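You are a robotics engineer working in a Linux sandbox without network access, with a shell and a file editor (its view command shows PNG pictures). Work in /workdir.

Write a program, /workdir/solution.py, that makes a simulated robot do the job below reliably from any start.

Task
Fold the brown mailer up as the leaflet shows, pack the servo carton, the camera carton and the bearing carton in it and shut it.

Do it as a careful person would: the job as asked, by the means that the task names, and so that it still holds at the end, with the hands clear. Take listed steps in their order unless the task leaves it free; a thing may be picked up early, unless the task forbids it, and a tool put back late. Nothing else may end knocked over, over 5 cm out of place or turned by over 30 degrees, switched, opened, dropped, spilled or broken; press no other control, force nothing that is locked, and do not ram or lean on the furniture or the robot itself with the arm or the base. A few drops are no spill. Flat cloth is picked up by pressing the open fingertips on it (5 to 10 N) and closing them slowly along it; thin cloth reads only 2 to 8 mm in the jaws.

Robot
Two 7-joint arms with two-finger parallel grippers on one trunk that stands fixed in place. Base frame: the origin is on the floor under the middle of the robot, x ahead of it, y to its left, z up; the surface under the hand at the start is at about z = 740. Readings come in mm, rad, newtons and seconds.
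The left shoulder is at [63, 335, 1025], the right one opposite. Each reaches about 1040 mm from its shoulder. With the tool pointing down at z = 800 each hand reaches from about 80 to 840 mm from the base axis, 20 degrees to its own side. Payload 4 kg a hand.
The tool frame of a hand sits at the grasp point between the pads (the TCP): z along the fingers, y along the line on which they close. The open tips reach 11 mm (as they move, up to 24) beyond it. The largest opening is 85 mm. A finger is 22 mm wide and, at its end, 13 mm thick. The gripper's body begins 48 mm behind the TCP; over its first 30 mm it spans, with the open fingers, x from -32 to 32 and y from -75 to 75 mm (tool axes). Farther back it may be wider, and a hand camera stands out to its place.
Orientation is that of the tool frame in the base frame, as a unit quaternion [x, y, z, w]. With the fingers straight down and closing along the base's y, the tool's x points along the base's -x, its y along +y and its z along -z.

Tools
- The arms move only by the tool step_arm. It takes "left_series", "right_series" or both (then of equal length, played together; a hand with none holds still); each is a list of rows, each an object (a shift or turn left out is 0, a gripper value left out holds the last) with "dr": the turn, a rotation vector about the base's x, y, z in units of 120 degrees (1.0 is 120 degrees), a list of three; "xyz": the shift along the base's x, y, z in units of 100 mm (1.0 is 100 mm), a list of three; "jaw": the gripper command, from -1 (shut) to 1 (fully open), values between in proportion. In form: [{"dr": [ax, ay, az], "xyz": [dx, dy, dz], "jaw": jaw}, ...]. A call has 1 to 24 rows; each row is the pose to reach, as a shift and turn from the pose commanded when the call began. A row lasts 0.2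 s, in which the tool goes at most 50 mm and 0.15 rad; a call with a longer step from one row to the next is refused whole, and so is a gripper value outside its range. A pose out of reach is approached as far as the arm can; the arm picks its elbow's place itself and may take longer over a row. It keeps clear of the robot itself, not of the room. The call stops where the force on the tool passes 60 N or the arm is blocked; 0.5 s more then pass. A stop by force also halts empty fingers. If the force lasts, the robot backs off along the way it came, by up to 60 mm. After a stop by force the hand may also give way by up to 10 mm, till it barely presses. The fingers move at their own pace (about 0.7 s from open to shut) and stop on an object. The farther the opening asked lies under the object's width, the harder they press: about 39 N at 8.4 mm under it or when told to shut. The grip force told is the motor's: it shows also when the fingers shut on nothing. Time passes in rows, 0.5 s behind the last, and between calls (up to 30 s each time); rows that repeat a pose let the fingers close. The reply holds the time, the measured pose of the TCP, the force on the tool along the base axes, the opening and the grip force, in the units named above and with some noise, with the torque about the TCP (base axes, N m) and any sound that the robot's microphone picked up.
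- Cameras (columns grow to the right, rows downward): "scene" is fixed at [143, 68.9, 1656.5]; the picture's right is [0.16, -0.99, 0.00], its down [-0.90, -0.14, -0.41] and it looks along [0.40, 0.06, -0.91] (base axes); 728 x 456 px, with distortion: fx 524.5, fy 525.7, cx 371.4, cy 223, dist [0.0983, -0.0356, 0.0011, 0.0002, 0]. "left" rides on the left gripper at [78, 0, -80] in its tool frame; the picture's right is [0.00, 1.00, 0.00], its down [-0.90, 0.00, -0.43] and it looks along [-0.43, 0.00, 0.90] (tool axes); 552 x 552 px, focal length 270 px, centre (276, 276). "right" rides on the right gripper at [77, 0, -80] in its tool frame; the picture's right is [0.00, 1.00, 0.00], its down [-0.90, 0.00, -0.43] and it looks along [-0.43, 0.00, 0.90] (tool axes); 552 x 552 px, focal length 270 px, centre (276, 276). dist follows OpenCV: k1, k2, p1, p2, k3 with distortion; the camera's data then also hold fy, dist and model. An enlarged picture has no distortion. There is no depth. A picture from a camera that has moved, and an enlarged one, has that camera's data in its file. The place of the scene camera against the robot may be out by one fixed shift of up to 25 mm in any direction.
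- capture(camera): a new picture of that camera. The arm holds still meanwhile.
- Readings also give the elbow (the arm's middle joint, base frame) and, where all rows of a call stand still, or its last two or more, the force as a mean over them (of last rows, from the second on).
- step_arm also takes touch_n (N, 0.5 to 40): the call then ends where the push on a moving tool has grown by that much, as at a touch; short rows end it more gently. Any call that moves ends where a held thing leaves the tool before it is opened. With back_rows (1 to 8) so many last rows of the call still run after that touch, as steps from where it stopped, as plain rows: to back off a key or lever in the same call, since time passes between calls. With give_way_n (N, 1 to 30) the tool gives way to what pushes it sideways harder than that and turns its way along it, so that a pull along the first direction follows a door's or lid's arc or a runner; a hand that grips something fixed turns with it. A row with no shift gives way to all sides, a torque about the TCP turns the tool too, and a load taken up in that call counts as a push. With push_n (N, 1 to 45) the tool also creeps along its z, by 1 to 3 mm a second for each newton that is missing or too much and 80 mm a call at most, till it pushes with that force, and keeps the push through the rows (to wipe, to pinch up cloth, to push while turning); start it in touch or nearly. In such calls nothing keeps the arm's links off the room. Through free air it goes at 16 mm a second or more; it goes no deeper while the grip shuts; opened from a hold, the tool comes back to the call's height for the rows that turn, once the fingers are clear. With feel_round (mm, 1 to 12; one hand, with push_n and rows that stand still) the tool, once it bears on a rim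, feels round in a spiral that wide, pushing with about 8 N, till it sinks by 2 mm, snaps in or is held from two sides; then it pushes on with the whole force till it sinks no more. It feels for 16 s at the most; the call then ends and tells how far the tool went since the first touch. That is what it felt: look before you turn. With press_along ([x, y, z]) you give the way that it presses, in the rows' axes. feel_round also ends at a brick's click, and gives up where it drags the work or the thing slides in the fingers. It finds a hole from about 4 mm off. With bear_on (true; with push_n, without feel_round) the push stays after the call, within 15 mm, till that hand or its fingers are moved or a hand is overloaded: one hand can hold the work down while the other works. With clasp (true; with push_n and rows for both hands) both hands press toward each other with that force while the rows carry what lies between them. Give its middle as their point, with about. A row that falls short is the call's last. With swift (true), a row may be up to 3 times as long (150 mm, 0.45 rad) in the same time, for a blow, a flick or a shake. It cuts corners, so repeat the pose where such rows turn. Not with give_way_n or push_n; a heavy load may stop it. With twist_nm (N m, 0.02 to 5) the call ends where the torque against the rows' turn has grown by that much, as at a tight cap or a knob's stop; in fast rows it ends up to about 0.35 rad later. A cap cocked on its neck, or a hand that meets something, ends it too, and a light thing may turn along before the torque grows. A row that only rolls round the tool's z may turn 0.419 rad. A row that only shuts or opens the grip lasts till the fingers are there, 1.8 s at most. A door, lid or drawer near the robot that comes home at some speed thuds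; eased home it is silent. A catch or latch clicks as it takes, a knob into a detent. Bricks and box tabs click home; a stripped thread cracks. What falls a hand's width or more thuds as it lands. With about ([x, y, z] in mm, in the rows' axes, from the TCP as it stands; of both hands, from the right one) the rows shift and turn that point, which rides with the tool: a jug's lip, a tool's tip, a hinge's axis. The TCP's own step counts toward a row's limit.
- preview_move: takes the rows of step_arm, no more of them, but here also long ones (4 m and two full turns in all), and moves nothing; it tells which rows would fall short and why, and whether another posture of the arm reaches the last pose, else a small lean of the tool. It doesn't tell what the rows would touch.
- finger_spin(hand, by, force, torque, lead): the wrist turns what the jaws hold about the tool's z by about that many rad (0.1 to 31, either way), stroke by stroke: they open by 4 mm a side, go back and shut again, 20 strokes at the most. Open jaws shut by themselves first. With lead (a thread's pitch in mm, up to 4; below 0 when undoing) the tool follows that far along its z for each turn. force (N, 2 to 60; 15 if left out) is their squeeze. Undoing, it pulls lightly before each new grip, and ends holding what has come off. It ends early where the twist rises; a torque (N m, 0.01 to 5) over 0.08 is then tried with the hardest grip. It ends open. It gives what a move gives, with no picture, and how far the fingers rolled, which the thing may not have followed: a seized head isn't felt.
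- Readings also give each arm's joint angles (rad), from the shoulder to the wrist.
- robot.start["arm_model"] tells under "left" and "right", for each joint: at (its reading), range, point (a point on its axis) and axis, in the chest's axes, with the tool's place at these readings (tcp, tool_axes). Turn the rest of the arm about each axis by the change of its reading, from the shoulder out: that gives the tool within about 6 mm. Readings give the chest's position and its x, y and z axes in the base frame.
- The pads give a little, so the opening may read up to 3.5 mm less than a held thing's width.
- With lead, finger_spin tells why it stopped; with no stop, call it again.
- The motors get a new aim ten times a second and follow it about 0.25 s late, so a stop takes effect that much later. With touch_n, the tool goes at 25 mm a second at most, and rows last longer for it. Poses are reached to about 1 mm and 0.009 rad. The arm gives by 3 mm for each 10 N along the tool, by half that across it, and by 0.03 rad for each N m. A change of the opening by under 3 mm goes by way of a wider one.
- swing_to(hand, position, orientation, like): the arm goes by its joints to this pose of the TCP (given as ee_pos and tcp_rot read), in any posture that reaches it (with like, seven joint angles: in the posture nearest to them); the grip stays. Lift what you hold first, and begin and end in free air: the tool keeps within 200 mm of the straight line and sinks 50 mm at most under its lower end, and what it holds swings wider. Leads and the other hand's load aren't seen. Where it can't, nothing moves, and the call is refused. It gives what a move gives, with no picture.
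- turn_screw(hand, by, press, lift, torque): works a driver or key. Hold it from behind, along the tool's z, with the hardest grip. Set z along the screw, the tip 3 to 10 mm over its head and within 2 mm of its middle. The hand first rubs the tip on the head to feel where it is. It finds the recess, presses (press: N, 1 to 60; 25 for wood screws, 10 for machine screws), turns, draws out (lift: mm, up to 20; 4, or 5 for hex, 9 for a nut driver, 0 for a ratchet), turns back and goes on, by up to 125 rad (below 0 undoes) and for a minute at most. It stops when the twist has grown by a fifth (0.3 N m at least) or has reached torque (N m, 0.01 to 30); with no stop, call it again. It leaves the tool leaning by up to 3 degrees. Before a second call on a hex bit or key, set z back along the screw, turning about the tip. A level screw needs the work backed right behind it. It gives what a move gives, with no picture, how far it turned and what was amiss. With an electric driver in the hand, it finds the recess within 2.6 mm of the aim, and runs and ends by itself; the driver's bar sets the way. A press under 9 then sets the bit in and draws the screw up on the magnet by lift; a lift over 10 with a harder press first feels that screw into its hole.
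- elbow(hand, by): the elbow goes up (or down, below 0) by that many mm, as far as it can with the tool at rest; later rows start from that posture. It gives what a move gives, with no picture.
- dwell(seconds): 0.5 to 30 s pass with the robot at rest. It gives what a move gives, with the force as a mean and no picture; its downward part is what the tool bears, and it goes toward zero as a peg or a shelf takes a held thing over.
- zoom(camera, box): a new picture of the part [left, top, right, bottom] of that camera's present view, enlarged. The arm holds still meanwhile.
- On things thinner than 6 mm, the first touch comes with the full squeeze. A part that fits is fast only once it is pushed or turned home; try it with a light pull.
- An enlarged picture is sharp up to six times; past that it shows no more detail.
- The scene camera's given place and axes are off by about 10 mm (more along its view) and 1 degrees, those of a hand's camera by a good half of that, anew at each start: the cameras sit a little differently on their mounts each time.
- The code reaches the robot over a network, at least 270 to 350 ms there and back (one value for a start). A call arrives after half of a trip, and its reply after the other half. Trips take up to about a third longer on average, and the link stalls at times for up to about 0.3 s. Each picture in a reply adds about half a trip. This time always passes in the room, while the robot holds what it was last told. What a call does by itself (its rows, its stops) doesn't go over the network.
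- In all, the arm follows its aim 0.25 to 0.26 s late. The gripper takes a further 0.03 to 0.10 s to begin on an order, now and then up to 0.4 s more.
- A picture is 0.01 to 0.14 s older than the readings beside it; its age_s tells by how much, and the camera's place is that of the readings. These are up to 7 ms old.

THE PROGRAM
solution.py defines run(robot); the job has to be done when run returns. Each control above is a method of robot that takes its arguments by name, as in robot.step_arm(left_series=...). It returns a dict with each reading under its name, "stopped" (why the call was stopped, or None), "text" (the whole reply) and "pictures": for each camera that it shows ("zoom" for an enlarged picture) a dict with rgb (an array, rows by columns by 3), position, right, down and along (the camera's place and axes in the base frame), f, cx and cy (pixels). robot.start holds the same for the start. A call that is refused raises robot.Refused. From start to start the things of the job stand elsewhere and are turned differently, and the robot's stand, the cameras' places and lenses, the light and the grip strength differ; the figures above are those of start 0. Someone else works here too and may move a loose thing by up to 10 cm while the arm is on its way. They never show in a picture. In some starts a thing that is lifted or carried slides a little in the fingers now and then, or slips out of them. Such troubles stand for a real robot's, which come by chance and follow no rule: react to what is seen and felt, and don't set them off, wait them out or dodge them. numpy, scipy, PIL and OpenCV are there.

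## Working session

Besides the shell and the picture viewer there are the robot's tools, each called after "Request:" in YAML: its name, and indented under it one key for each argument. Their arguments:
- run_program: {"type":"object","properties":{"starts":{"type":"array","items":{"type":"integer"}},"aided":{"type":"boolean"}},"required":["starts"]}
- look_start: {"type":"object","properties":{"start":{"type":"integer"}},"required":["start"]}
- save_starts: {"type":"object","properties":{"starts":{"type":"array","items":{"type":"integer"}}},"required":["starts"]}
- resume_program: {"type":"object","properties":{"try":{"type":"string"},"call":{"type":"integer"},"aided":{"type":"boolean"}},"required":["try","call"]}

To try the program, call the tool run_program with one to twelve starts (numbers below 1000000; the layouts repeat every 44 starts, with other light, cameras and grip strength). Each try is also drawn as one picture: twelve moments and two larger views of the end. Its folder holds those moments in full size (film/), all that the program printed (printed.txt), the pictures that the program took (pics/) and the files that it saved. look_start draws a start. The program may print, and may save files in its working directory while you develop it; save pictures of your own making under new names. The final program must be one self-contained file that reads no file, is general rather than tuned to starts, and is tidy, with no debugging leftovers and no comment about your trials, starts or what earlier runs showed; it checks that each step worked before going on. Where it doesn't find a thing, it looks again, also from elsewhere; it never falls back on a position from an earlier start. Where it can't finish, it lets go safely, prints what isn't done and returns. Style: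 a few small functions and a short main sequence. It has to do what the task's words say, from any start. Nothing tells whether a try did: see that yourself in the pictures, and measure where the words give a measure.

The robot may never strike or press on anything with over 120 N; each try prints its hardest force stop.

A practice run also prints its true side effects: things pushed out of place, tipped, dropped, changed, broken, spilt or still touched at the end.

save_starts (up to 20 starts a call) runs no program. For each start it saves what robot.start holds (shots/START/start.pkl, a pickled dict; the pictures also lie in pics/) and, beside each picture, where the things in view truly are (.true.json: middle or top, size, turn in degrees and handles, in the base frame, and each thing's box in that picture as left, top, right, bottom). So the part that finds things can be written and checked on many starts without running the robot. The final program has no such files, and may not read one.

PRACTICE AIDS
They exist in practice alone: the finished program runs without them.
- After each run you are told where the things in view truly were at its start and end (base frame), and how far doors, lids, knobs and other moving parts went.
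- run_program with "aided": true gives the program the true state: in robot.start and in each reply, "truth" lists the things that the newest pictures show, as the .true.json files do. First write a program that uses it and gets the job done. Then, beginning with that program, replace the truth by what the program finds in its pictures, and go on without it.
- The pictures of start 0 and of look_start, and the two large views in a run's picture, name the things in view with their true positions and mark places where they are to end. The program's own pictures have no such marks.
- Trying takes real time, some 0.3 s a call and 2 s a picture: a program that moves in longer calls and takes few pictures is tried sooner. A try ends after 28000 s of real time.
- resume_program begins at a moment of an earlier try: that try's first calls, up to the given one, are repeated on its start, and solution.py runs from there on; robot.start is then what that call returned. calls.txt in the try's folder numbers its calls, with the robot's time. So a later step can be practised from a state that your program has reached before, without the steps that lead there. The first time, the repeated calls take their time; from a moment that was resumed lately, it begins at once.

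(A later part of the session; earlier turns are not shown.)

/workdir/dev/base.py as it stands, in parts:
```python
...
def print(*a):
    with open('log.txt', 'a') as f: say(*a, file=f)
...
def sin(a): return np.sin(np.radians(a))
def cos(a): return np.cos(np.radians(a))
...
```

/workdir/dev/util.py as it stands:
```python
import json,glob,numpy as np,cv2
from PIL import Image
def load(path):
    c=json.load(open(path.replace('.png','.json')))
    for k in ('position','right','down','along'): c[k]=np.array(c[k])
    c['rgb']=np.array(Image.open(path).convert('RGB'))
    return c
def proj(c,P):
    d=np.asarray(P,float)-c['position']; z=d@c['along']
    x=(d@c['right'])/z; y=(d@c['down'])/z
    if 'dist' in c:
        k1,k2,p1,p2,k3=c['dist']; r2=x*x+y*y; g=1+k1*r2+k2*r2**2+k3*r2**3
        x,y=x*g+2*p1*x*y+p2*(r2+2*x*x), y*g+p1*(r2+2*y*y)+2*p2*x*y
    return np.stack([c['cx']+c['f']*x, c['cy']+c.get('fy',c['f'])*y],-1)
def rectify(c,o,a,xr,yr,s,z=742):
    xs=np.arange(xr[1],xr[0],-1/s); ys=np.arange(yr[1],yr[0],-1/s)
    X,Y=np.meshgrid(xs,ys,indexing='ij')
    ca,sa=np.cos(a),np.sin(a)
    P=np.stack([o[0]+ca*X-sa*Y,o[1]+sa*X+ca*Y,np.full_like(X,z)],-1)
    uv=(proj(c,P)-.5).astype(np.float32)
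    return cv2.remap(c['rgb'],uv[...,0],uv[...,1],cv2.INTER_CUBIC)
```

View /workdir/dev/s.png

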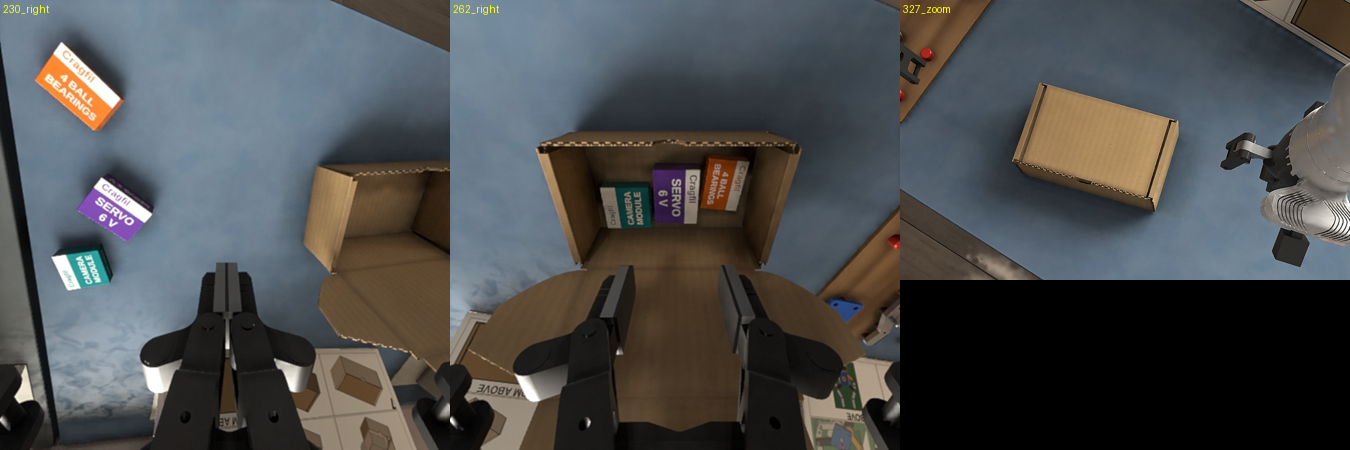

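```bash
cd /workdir; cp dev/steps.py dev/steps_050.py; cat > dev/lay.py <<'E'
import pickle,sys,json,glob,numpy as np,cv2
sys.path.insert(0,'dev')
from util import proj
from PIL import Image,ImageDraw
def start(n):
    s=pickle.load(open('shots/%d/start.pkl'%n,'rb')); T={}
    for f in glob.glob('shots/%d/pics/*.true.json'%n):
        j=json.load(open(f))
        for t in (j if isinstance(j,list) else j.get('things',[])): T[t['name']]=t
    return s,T
if __name__=='__main__':
    a,b=int(sys.argv[1]),int(sys.argv[2]); k=4
    xs=np.arange(900,140,-k); ys=np.arange(700,-420,-k); X,Y=np.meshgrid(xs,ys,indexing='ij'); P=np.stack([X,Y,X*0+740],-1)
    W=Image.new('RGB',(len(ys)*6,len(xs)*((b-a+5)//6)))
    for i,n in enumerate(range(a,b)):
        s,T=start(n); c=s['pictures']['scene']
        uv=proj(c,P).astype(np.float32); im=Image.fromarray(cv2.remap(c['rgb'],uv[...,0],uv[...,1],cv2.INTER_LINEAR))
        d=ImageDraw.Draw(im); d.text((2,2),str(n),fill=(255,255,0))
        for nm in ('servo','camera','bearing'):
            t=T.get(nm+' carton')
            if t: u,v=(700-t['centre'][1])/k,(900-t['centre'][0])/k; d.ellipse([u-3,v-3,u+3,v+3],outline=(255,0,0))
        u,v=(700-140)/k,(900-465)/k; d.rectangle([u-240/k,v-110/k,u+240/k,v+110/k],outline=(0,255,0))
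        W.paste(im,((i%6)*len(ys),(i//6)*len(xs)))
    W.save('dev/s.png')
E
python3 dev/lay.py 0 44; python3 - <<'E'
import sys; sys.path.insert(0,'/workdir/dev')
import os; os.chdir('/workdir')
from lay import *
s,T=start(3); print([k for k in s]); print({k:(v if k!='rgb' else v.shape) for k,v in s['pictures']['scene'].items()}); print([k for k in s['pictures']['left']])
E
```

```text
['stopped', 'text', 'clock', 'left_ee_pos', 'left_tcp_rot', 'left_wrist_force', 'left_moment', 'left_opening', 'left_grip_force', 'left_joint angles', 'left_elbow', 'right_ee_pos', 'right_tcp_rot', 'right_wrist_force', 'right_moment', 'right_opening', 'right_grip_force', 'right_joint angles', 'right_elbow', 'chest position', 'chest axes', 'pictures', 'arm_model']
{'position': array([ 307.9, -121.1, 1671.2]), 'right': array([ 0.7014, -0.7128,  0.    ]), 'down': array([-0.6875, -0.6766, -0.2636]), 'along': array([ 0.1879,  0.1849, -0.9646]), 'f': 428.3, 'cx': 371.4, 'cy': 223.0, 'fy': 429.2, 'dist': array([ 0.0983, -0.0356,  0.0011,  0.0002,  0.    ]), 'model': 'radial', 'age_s': 0.121, 'rgb': (456, 728, 3)}
['position', 'right', 'down', 'along', 'f', 'cx', 'cy', 'age_s', 'rgb']
```

View /workdir/dev/s.png

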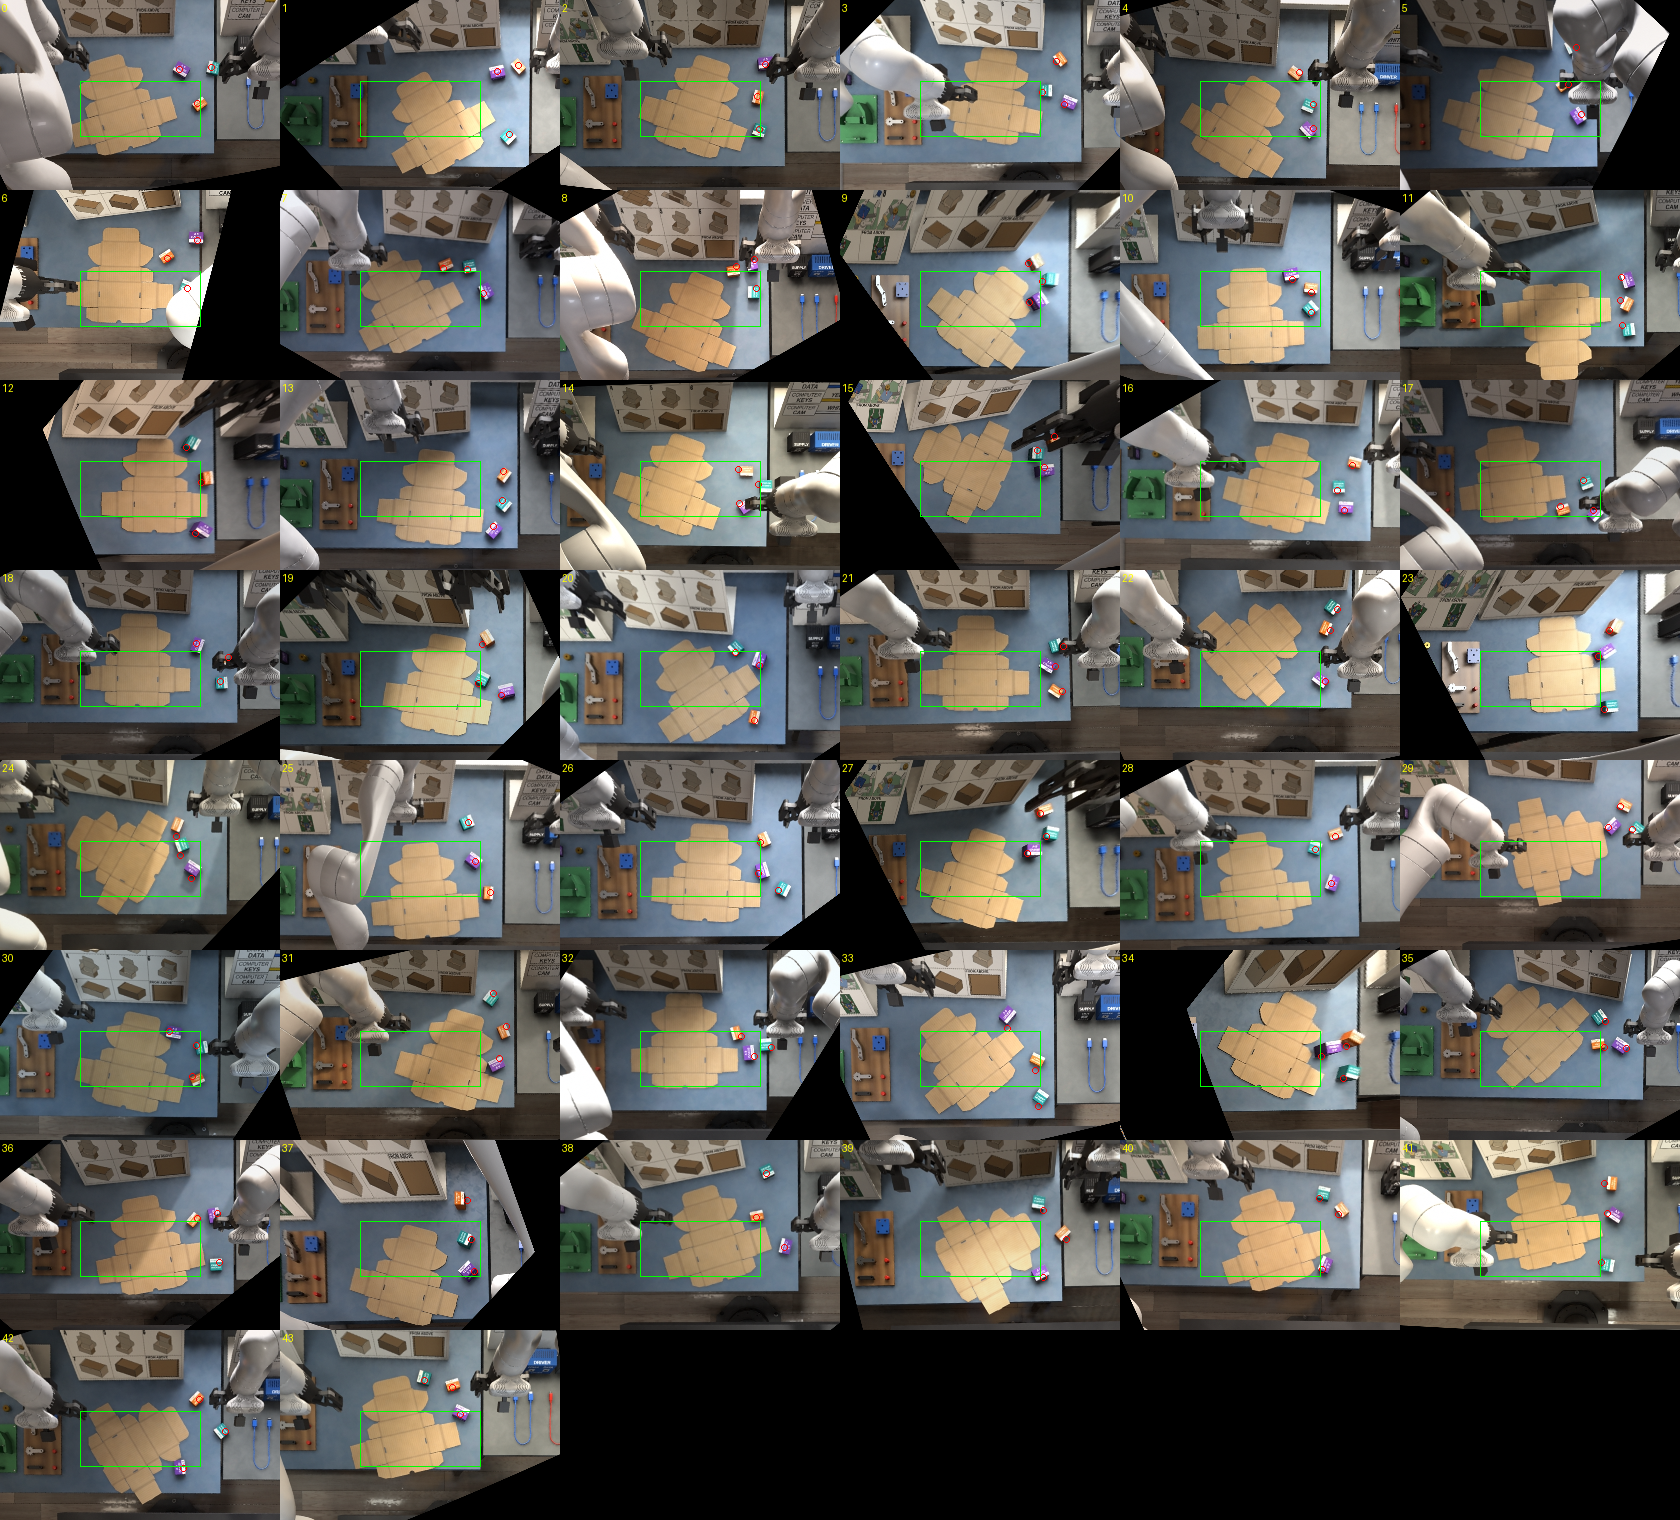

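View /workdir/dev/blank.png

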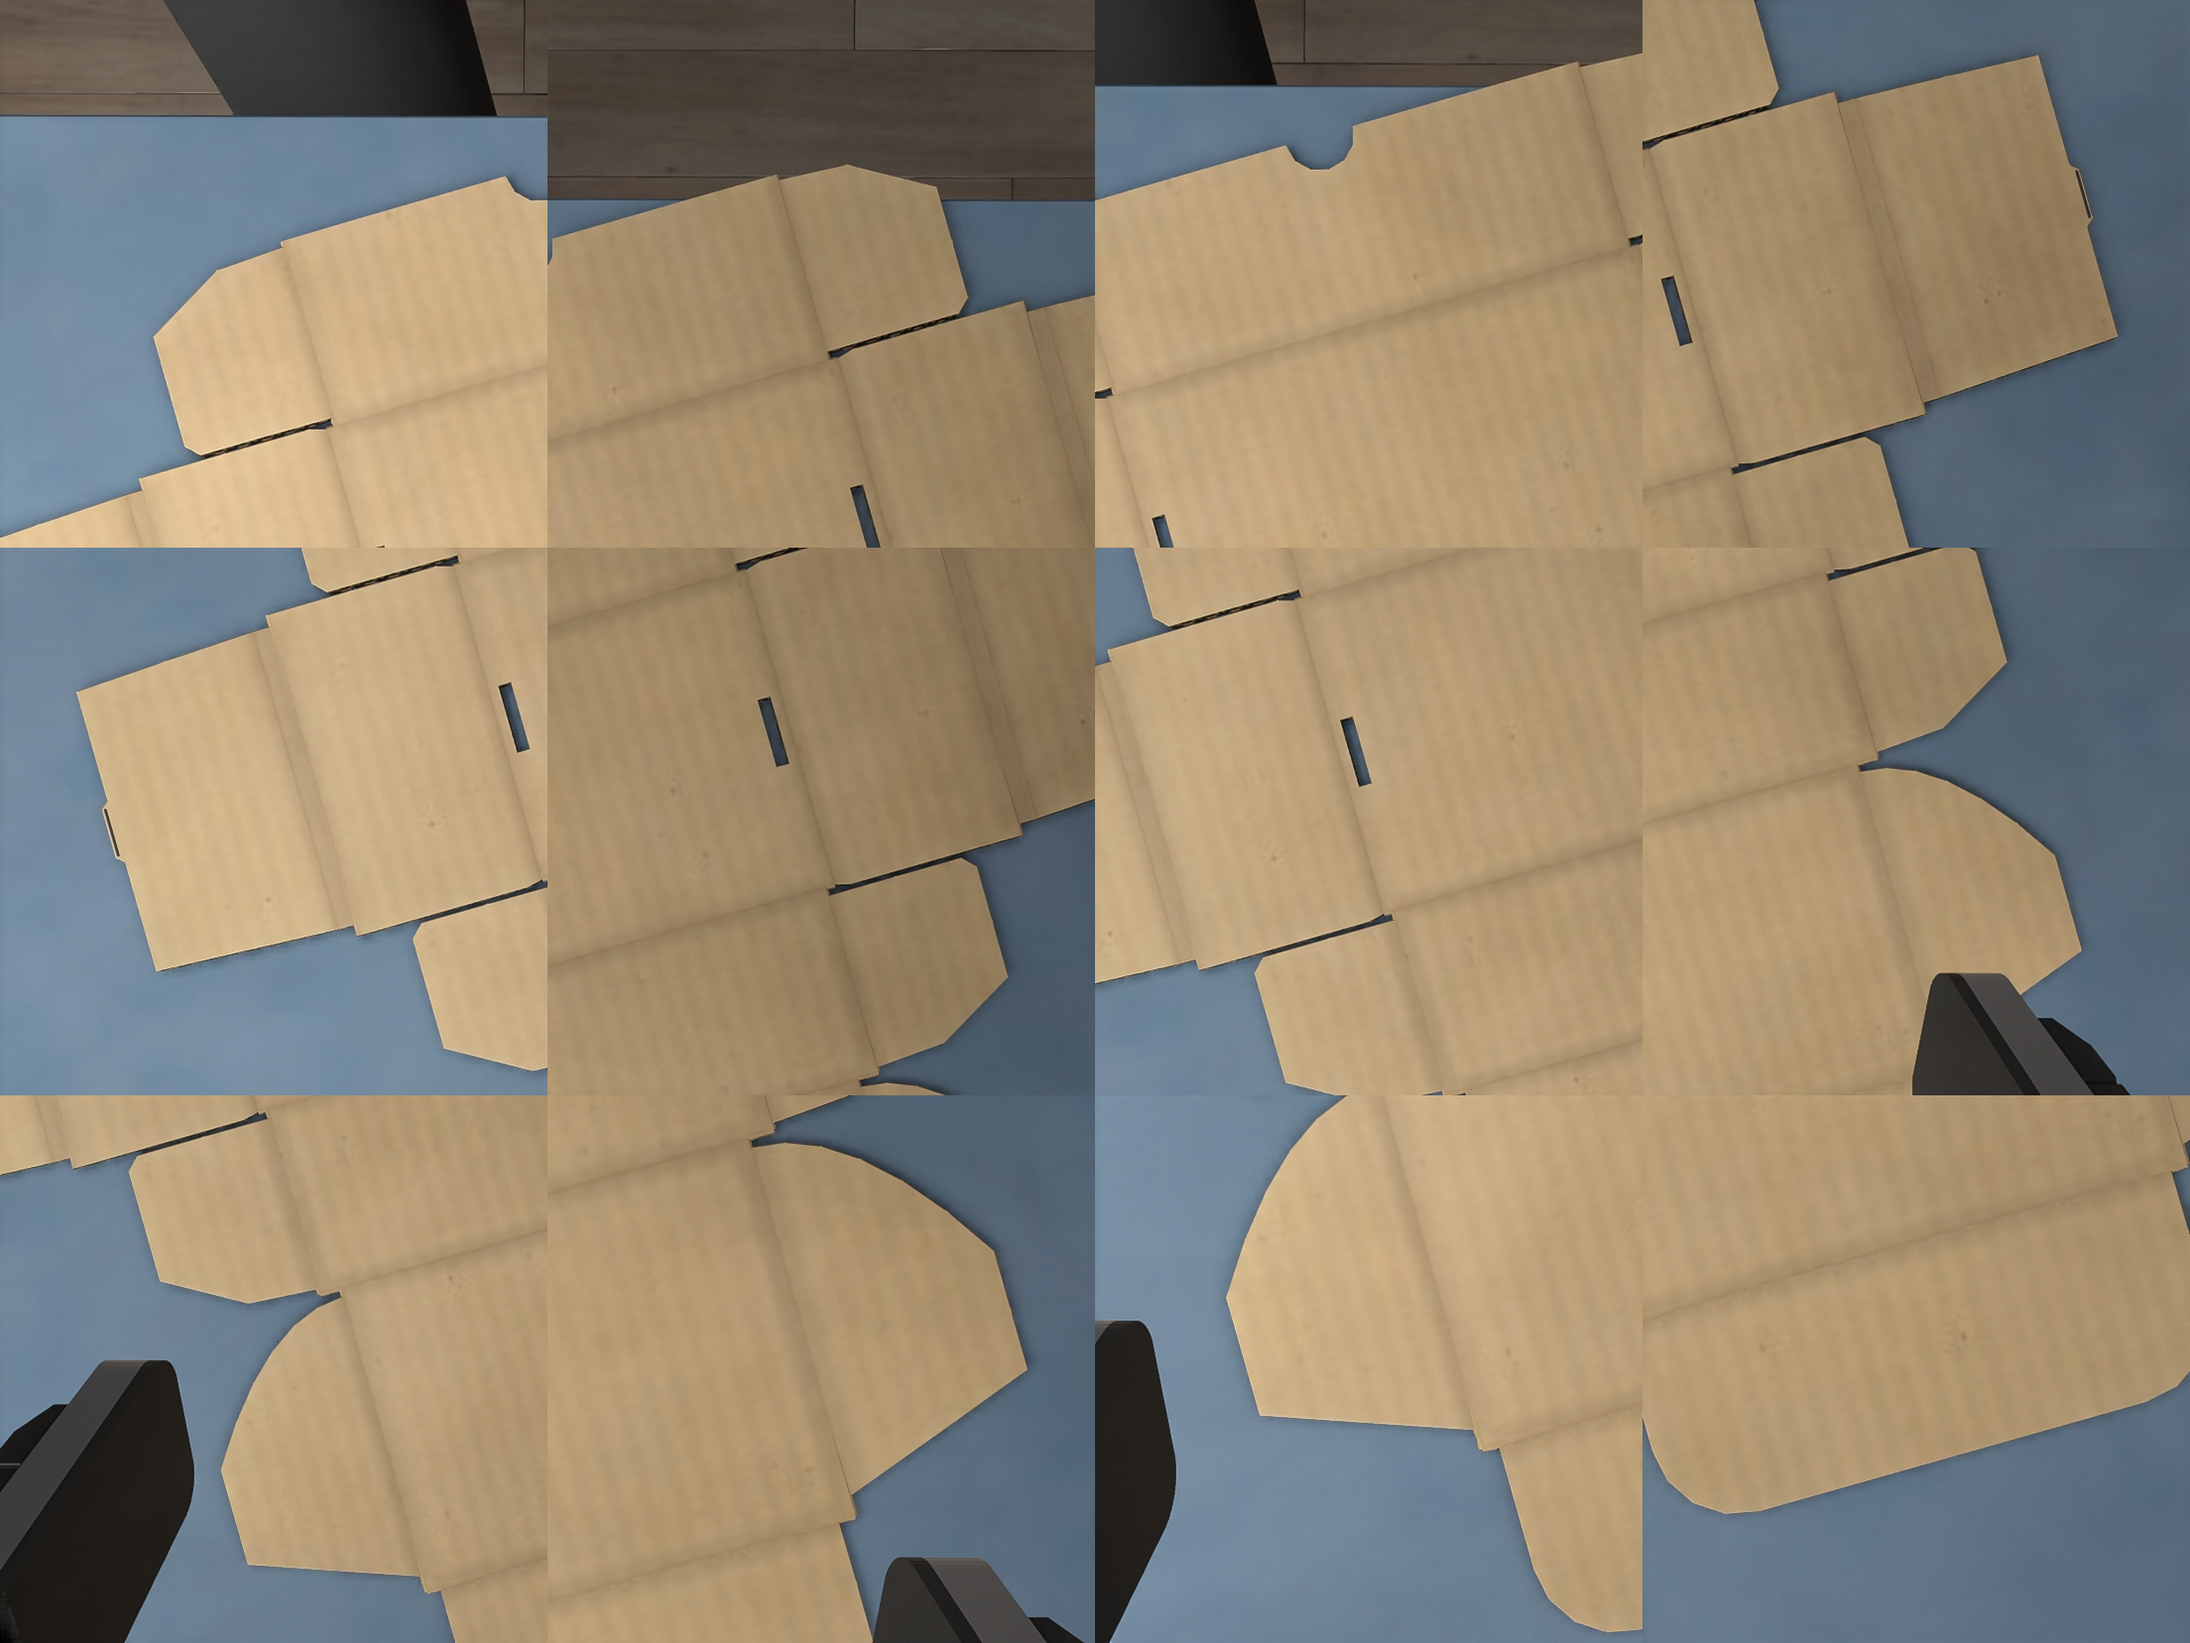

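```bash
cd /workdir; cat dev/rect.py; cat > dev/col.py <<'E'
from lay import *
def feat(c,P):
    uv=proj(c,P).round().astype(int); H,W=c['rgb'].shape[:2]
    ok=(uv[:,0]>2)&(uv[:,0]<W-3)&(uv[:,1]>2)&(uv[:,1]<H-3)
    if ok.sum()<5: return None
    v=cv2.blur(c['rgb'],(3,3))[uv[ok,1],uv[ok,0]].astype(float)+4
    l=np.log(v); return np.median(np.c_[l[:,0]-l[:,2],l[:,1]-(l[:,0]+l[:,2])/2,v.max(1)],0)
out={}
for n in range(44):
    s,T=start(n); m=T['brown mailer']; a=np.radians(m['yaw']+90); R=np.array([[np.cos(a),-np.sin(a)],[np.sin(a),np.cos(a)]])
    pts=lambda L,z:np.c_[np.array(L)@R.T+m['centre'][:2],np.full(len(L),z)]
    for cam,c in s['pictures'].items():
        f=feat(c,pts([(x,y) for x in range(-90,200,20) for y in range(-70,71,20)],742))
        b=feat(c,pts([(x,y*k) for x in (-80,80,100,120) for y in (160,180,200) for k in (1,-1)],740))
        if f is not None and f[0]>.1: out.setdefault('card '+cam,[]).append(f)
        if b is not None and b[0]<0: out.setdefault('mat '+cam,[]).append(b)
for k,v in out.items(): print(k,len(v),np.percentile(v,[0,10,50,90,100],axis=0).T.round(2).tolist())
E
python3 dev/col.py
```

```text
import sys; sys.path.insert(0,'dev')
from util import *
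f=sorted(glob.glob('runs/005_start0/pics/*zoom.png'))[9:]
s=4;xr=(-130,280);yr=(-230,230)
def mos(fs):
    out=None
    for p in fs:
        im=rectify(load(p),(421,215),np.radians(16),xr,yr,s)
        if out is None: out=im
        else:
            m=(out.sum(2)==0); m=cv2.dilate(m.astype(np.uint8),np.ones((5,5)))>0; out[m]=im[m]
    return out
out=mos(f[:7]+f[9:]+f[7:9])
for x in range(-120,280,20):
    r=int((xr[1]-x)*s); out[r,::3]=(255,255,255); cv2.putText(out,str(x),(2,r),0,.5,(255,255,0))
for y in range(-220,230,20):
    r=int((yr[1]-y)*s); out[::3,r]=(255,255,255); cv2.putText(out,str(y),(r,14),0,.5,(255,255,0))
Image.fromarray(out).save('dev/rect.png')
card scene 44 [[0.35, 0.41, 0.5, 0.59, 0.65], [0.03, 0.04, 0.05, 0.08, 0.09], [136.0, 159.7, 196.0, 223.95, 250.0]]
mat scene 44 [[-0.42, -0.33, -0.25, -0.15, -0.11], [-0.03, -0.0, 0.01, 0.03, 0.04], [82.0, 98.0, 128.5, 148.4, 167.0]]
card right 40 [[0.23, 0.4, 0.5, 0.58, 0.66], [0.03, 0.04, 0.06, 0.07, 0.11], [164.0, 179.8, 208.0, 255.2, 259.0]]
mat right 42 [[-0.38, -0.31, -0.23, -0.17, -0.11], [-0.03, -0.01, 0.01, 0.02, 0.03], [104.0, 128.7, 156.5, 207.9, 233.0]]
card left 44 [[0.34, 0.39, 0.5, 0.56, 0.69], [0.03, 0.04, 0.06, 0.07, 0.09], [150.0, 172.15, 203.0, 242.25, 258.0]]
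mat left 44 [[-0.41, -0.35, -0.25, -0.18, -0.06], [-0.01, -0.0, 0.01, 0.02, 0.04], [95.0, 108.7, 131.5, 153.25, 182.0]]
```

```bash
cd /workdir; cat > dev/outl.py <<'E'
import sys; sys.path.insert(0,'dev')
from util import *
np.set_printoptions(precision=1,suppress=True,linewidth=200)
f=sorted(glob.glob('runs/005_start0/pics/*zoom.png'))[9:]
s=4;xr=(-130,280);yr=(-230,230)
card=0;blue=0
for p in f:
    im=rectify(load(p),(421,215),np.radians(16),xr,yr,s).astype(float)+4
    r=np.log(im[...,0]/im[...,2]); ok=cv2.erode((im.min(2)>25).astype(np.uint8),np.ones((3,3)))>0
    card=card+(ok&(r>.2)&(im[...,0]>110)); blue=blue+(ok&(r<.2))
m=(card>blue).astype(np.uint8); m=cv2.morphologyEx(m,cv2.MORPH_CLOSE,np.ones((13,13)))
c=max(cv2.findContours(m,cv2.RETR_EXTERNAL,cv2.CHAIN_APPROX_NONE)[0],key=len)
a=cv2.approxPolyDP(c,2.2,True)[:,0]; P=np.c_[xr[1]-a[:,1]/s,yr[1]-a[:,0]/s]
print(' '.join('(%.1f,%.1f)'%tuple(p) for p in P))
E
python3 dev/outl.py; python3 - <<'E'
import sys,os; os.chdir('/workdir'); sys.path.insert(0,'dev')
from lay import *
s,T=start(21)
for k,t in T.items():
    if 'mailer' in k and 'right' not in k: print(k[13:],t.get('size'),t.get('centre'),t.get('hinge'),t.get('handle'))
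E
```

```text
(39.2,214.8) (4.0,214.8) (1.2,217.2) (-14.0,217.2) (-16.5,214.8) (-52.0,214.8) (-55.0,150.2) (-59.0,149.5) (-59.0,131.2) (-62.2,131.0) (-65.0,133.5) (-101.0,133.5) (-115.5,108.8) (-116.8,86.8) (-118.8,86.0) (-118.5,13.0) (-113.2,11.2) (-110.2,8.5) (-107.8,3.0) (-107.8,0.0) (-109.5,-4.5) (-113.5,-8.2) (-118.5,-10.0) (-118.2,-83.5) (-116.5,-84.5) (-115.5,-104.8) (-100.8,-130.5) (-65.0,-130.5) (-62.2,-128.2) (-59.0,-128.5) (-58.8,-147.0) (-55.0,-148.0) (-51.8,-211.8) (-16.5,-211.8) (-14.2,-214.0) (1.8,-214.0) (3.8,-211.8) (39.5,-211.5) (43.0,-147.8) (46.2,-147.2) (46.8,-146.2) (46.8,-128.5) (50.0,-128.2) (52.5,-130.5) (88.2,-130.2) (102.5,-106.0) (104.0,-84.5) (106.5,-82.8) (110.0,-83.0) (111.0,-87.2) (114.5,-94.8) (119.2,-101.8) (126.5,-109.5) (137.5,-118.8) (150.0,-127.2) (181.5,-127.8) (200.8,-76.5) (205.5,-76.2) (206.5,-75.2) (207.2,-71.2) (239.2,-71.2) (247.5,-69.5) (254.8,-64.5) (259.0,-58.2) (261.0,-49.5) (261.0,54.0) (259.5,61.5) (257.2,65.0) (238.0,70.8) (237.8,75.2) (207.0,75.2) (206.8,78.5) (205.8,80.0) (200.8,80.2) (199.8,81.8) (190.2,84.5) (189.2,84.2) (188.0,80.2) (185.0,80.2) (179.2,83.5) (178.0,85.0) (178.0,88.2) (179.5,92.5) (181.5,92.8) (180.5,93.5) (180.5,97.2) (182.5,104.2) (184.2,106.0) (190.5,108.5) (182.0,131.2) (150.0,130.8) (137.8,122.5) (128.5,114.8) (119.5,105.5) (113.8,97.0) (109.5,85.8) (105.0,86.5) (104.0,88.8) (102.5,109.0) (88.0,133.5) (52.5,133.5) (49.8,131.0) (46.5,131.2) (46.8,149.5) (42.8,150.5) (40.0,211.2)
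 [174.0, 102.0, 2.0] [456.0, 126.0, 741.0] None None
inside [132.0, 76.0] None None None
left back ear None [539.0, 230.0, 741.0] None None
back wall None [538.0, 124.0, 741.0] None None
left outer wall None [459.0, 244.0, 741.0] None None
left wall top None [460.0, 277.0, 741.0] None None
left lid wing None [621.0, 221.0, 741.0] None None
lid None [618.0, 122.0, 741.0] None None
left inner wall None [461.0, 309.0, 741.0] None None
left front ear None [379.0, 235.0, 741.0] None None
front wall None [375.0, 128.0, 741.0] None None
```

```bash
cd /workdir; cut -c1-150 runs/044_start21/log.txt | grep -E "lift|rel|carried|pinch|click|HEARD|FOLDED|squeeze|push |wait" | head -70; python3 - <<'E'
import sys,os; sys.path.insert(0,'dev')
from lay import *
o=[]
for n in range(44):
    s,T=start(n); m=T['brown mailer']; o.append('%d:(%d,%d,%d)'%(n,*m['centre'][:2],(m['yaw']+270)%360-180))
print(' '.join(o))
E
```

```text
#12 lift | FW 54 | box 464 125 741 0 t0 [-98.1 -25.9  49.4] F [-6.  -1.5  4.3]
#24 rel | FW 85 LFE -1 RFE -1 | box 468 125 741 2 t0 [-91.9 -41.4 104.3] F [0.2 0.2 0.3]
#30 pinch | FW 90 | box 467 125 741 2 t0 [-51.8 -35.2  42.3] F [-0.1 -0.1  0.1]
#31 carried | FW 90 | box 413 152 741 0 t0 [-51.1 -36.5  42.2] F [ 0.8 -0.9  1.7]
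#44 lift | FW 85 TF 61 | box 409 153 741 1 t0 [250.3   5.6  45.1] F [3.3 0.9 0.8]
#56 pinch | BW -0 L 0 LBE 0 RBE 0 TF 89 | box 408 153 741 1 t0 [212.  -21.   30.8] F [0.  0.8 3. ]
#62 rel | BW 82 FW 85 L 4 RBE -1 TF 0 | box 411 154 741 1 t0 [ 60.  -21.5 233.4] F [0.6 0.7 0.2]
#69 pinch | FW 90 | box 410 154 741 1 t0 [-51.9 -34.7  42.7] F [ 0.1 -0.1  1.3]
#70 carried | FW 90 | box 465 145 741 12 t0 [-51.5 -34.7  42.5] F [-0.6  0.2  3.1]
#80 rel | BW 74 FW 85 LBE 87 | box 466 146 741 12 t0 [ 24.2 129.7  16.7] F [-0.2 -0.5  0.1]
#86 rel | BW 74 FW 77 L 3 LFE 90 | box 466 147 741 12 t0 [-25.1 127.   15.8] F [-0.2  0.3  0.2]
#99 rel | BW 74 FW 77 RBE 88 | box 466 146 741 12 t0 [  26.2 -128.8   17.2] F [-0.5 -0.9  1. ]
#105 rel | BW 74 FW 78 L 3 RFE 88 | box 467 145 741 12 t0 [ -24.7 -128.5   18.4] F [-0.7 -0.1  0.2]
#111 rel | BW 83 FW 86 L 2 | box 467 145 741 12 t0 [  98.9 -190.9  109.8] F [-0.4 -0.2  0. ]
#116 lift | BW 83 FW 86 L 2 LBE 87 LFE 90 RBE 88 RFE 88 RIW 54 RWT 12 | box 467 145 741 12 t0 [ -24.4 -187.1   50.5] F [-0.9 -1.5  1.5]
#117 lifted | BW 83 FW 86 RBE 88 RFE 88 RIW 25 RWT 0 | box 467 145 741 12 t0 [ -24.7 -235.9   33.7] F [0.3 0.8 0.3]
#120 pinch | BW 83 FW 86 RBE 88 RFE 88 RIW 70 ROW 7 RWT 13 | box 467 145 741 12 t0 [ -10.3 -152.4   33.3] F [-0.6 -0.9  0.6]
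#123 rel | BW 82 FW 86 RBE 88 RFE 88 RIW 25 RWT 1 | box 468 145 741 12 t0 [ -10.3 -118.8  140.8] F [ 0.  -0.4 -0.4]
#135 lift | BW 82 FW 86 L 2 LFE 90 LIW 56 LWT 10 RBE 88 RFE 88 ROW 42 | box 468 146 741 12 t0 [-25.4 188.5  53. ] F [-2.4  2.5  4.6]
#136 lifted | BW 82 FW 86 LFE 90 LIW 25 LWT 0 | box 468 146 741 12 t0 [-25.5 235.1  33.4] F [-0.1  0.9 -0.3]
#139 pinch | BW 82 FW 86 LBE 87 LFE 90 LIW 71 LOW 6 LWT 13 | box 468 146 741 12 t0 [ -9.5 152.5  33.6] F [-0.1  1.1  0.4]
#142 rel | BW 82 FW 86 LBE 87 LFE 90 LIW 25 | box 468 147 741 12 t0 [ -9.4 119.4 141.3] F [-0.3  0.4  0. ]
#144 push | BW 82 FW 86 LBE 87 LFE 90 LIW 32 LOW 76 LWT 3 | box 468 147 741 12 t0 [-7.4 96.9 93.9] F [-0.1  0.2 -0.4]
#150 squeeze | BW 82 FW 86 LBE 90 LFE 90 LIW 124 LOW 90 LWT 56 | box 469 148 741 12 t0 [-8.7 84.1 25.8] F [ 0.7 -1.1 -2.7]
HEARD 157 heard: click
#158 wait | BW 83 FW 86 LBE 91 LFE 91 LIW 95 LOW 90 LWT 84 | box 469 148 741 12 t0 [33.  82.  11.2] F [-2.1  2.9 17.3]
#159 rel | BW 83 FW 86 LBE 89 LFE 89 LIW 96 LOW 90 LWT 84 | box 469 148 741 12 t0 [-7.7 73.5 91. ] F [-0.9  1.   0.6]
#168 push | BW 83 FW 86 RIW 33 ROW 75 RWT 3 | box 468 147 741 12 t0 [ -7.8 -97.9  95.4] F [-0.5  0.3  0.7]
#173 squeeze | BW 83 FW 86 RBE 90 RFE 90 RIW 124 ROW 90 RWT 56 | box 469 146 741 12 t0 [ -8.6 -83.9  28. ] F [ 0.4 -0.7  3.1]
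HEARD 181 heard: click
#182 wait | BW 83 FW 86 RBE 91 RFE 90 RIW 90 ROW 90 RWT 89 | box 469 146 741 12 t0 [ 33.7 -81.8  11.7] F [-3.  -2.5 18.5]
#183 rel | BW 84 FW 86 RIW 92 ROW 90 RWT 88 | box 469 146 741 12 t0 [ -7.8 -73.3  90.5] F [ 0.  -0.1 -0.2]
#188 FOLDED | LFE 89 LIW 96 LOW 90 LWT 84 RFE 89 RLW 3 ROW 90 RWT 88 | box 469 146 741 12 t0
#200 push 70 | BW 91 FW 86 L 14 LLW 0 RLW -4 TF 17 | box 469 147 741 13 t0 [ 50.1  18.6 174.7] F [ 0.7 -0.1  1.7]
#201 push 135 | FW 86 L 20 LLW 0 RLW -16 TF 25 | box 470 147 741 13 t0 [ 48.   19.  136.3] F [0.9 0.1 1.9]
#202 push 180 | BW 91 FW 86 L 16 LLW 0 RLW -8 TF 5 | box 469 148 741 13 t0 [ 60.9  17.5 124.9] F [ 1.3 -0.4  0. ]
#216 push 70 | LLW 36 RLW -5 | box 458 151 745 21 t3 [ 54.  94. 106.] F [0.4 2.7 0.8]
#217 push 135 | L 4 LLW 144 RLW -5 | box 459 151 746 21 t3 [ 47.   56.1 104.3] F [-1.2  0.7  0. ]
#218 push 180 | L 3 LLW 172 RLW -5 | box 461 152 745 20 t3 [ 54.7  45.4 105.4] F [-1.9  0.8  0. ]
#238 push 70 | LLW 98 RLW 40 | box 462 149 743 18 t2 [ 53.6 -96.3 105.8] F [ 2.4 -2.   0.2]
#239 push 135 | L 4 LLW 98 RLW 149 | box 463 149 743 18 t1 [ 47.  -56.5 105.6] F [-0.7 -2.   0.7]
#240 push 180 | L 4 LLW 98 RLW 172 TF 5 | box 463 149 742 18 t1 [ 58.8 -45.3 105.4] F [ 0.4 -0.2 -0.3]
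#254 rel | FW 86 L 56 LLW 98 RLW 100 TF -35 | box 465 150 741 18 t0 [-38.4 -14.6 128.9] F [-0.5 -0.2 -0.1]
0:(421,215,16) 1:(362,41,30) 2:(415,163,-18) 3:(441,123,-10) 4:(341,227,-30) 5:(410,283,-17) 6:(476,219,-1) 7:(385,180,28) 8:(328,199,-23) 9:(345,175,-37) 10:(310,168,2) 11:(430,94,-177) 12:(393,94,-1) 13:(377,102,-6) 14:(423,299,-19) 15:(545,145,66) 16:(404,81,-13) 17:(463,261,7) 18:(473,155,-1) 19:(354,90,-10) 20:(353,103,34) 21:(456,126,-2) 22:(537,191,-48) 23:(438,60,5) 24:(450,177,61) 25:(302,108,5) 26:(368,125,-3) 27:(356,193,-19) 28:(341,150,8) 29:(532,154,-78) 30:(389,200,-12) 31:(417,10,-16) 32:(447,180,0) 33:(380,164,37) 34:(436,99,-26) 35:(512,99,45) 36:(418,80,10) 37:(304,188,-16) 38:(447,71,16) 39:(408,141,-63) 40:(414,84,19) 41:(518,130,13) 42:(404,188,-59) 43:(438,196,13)
```

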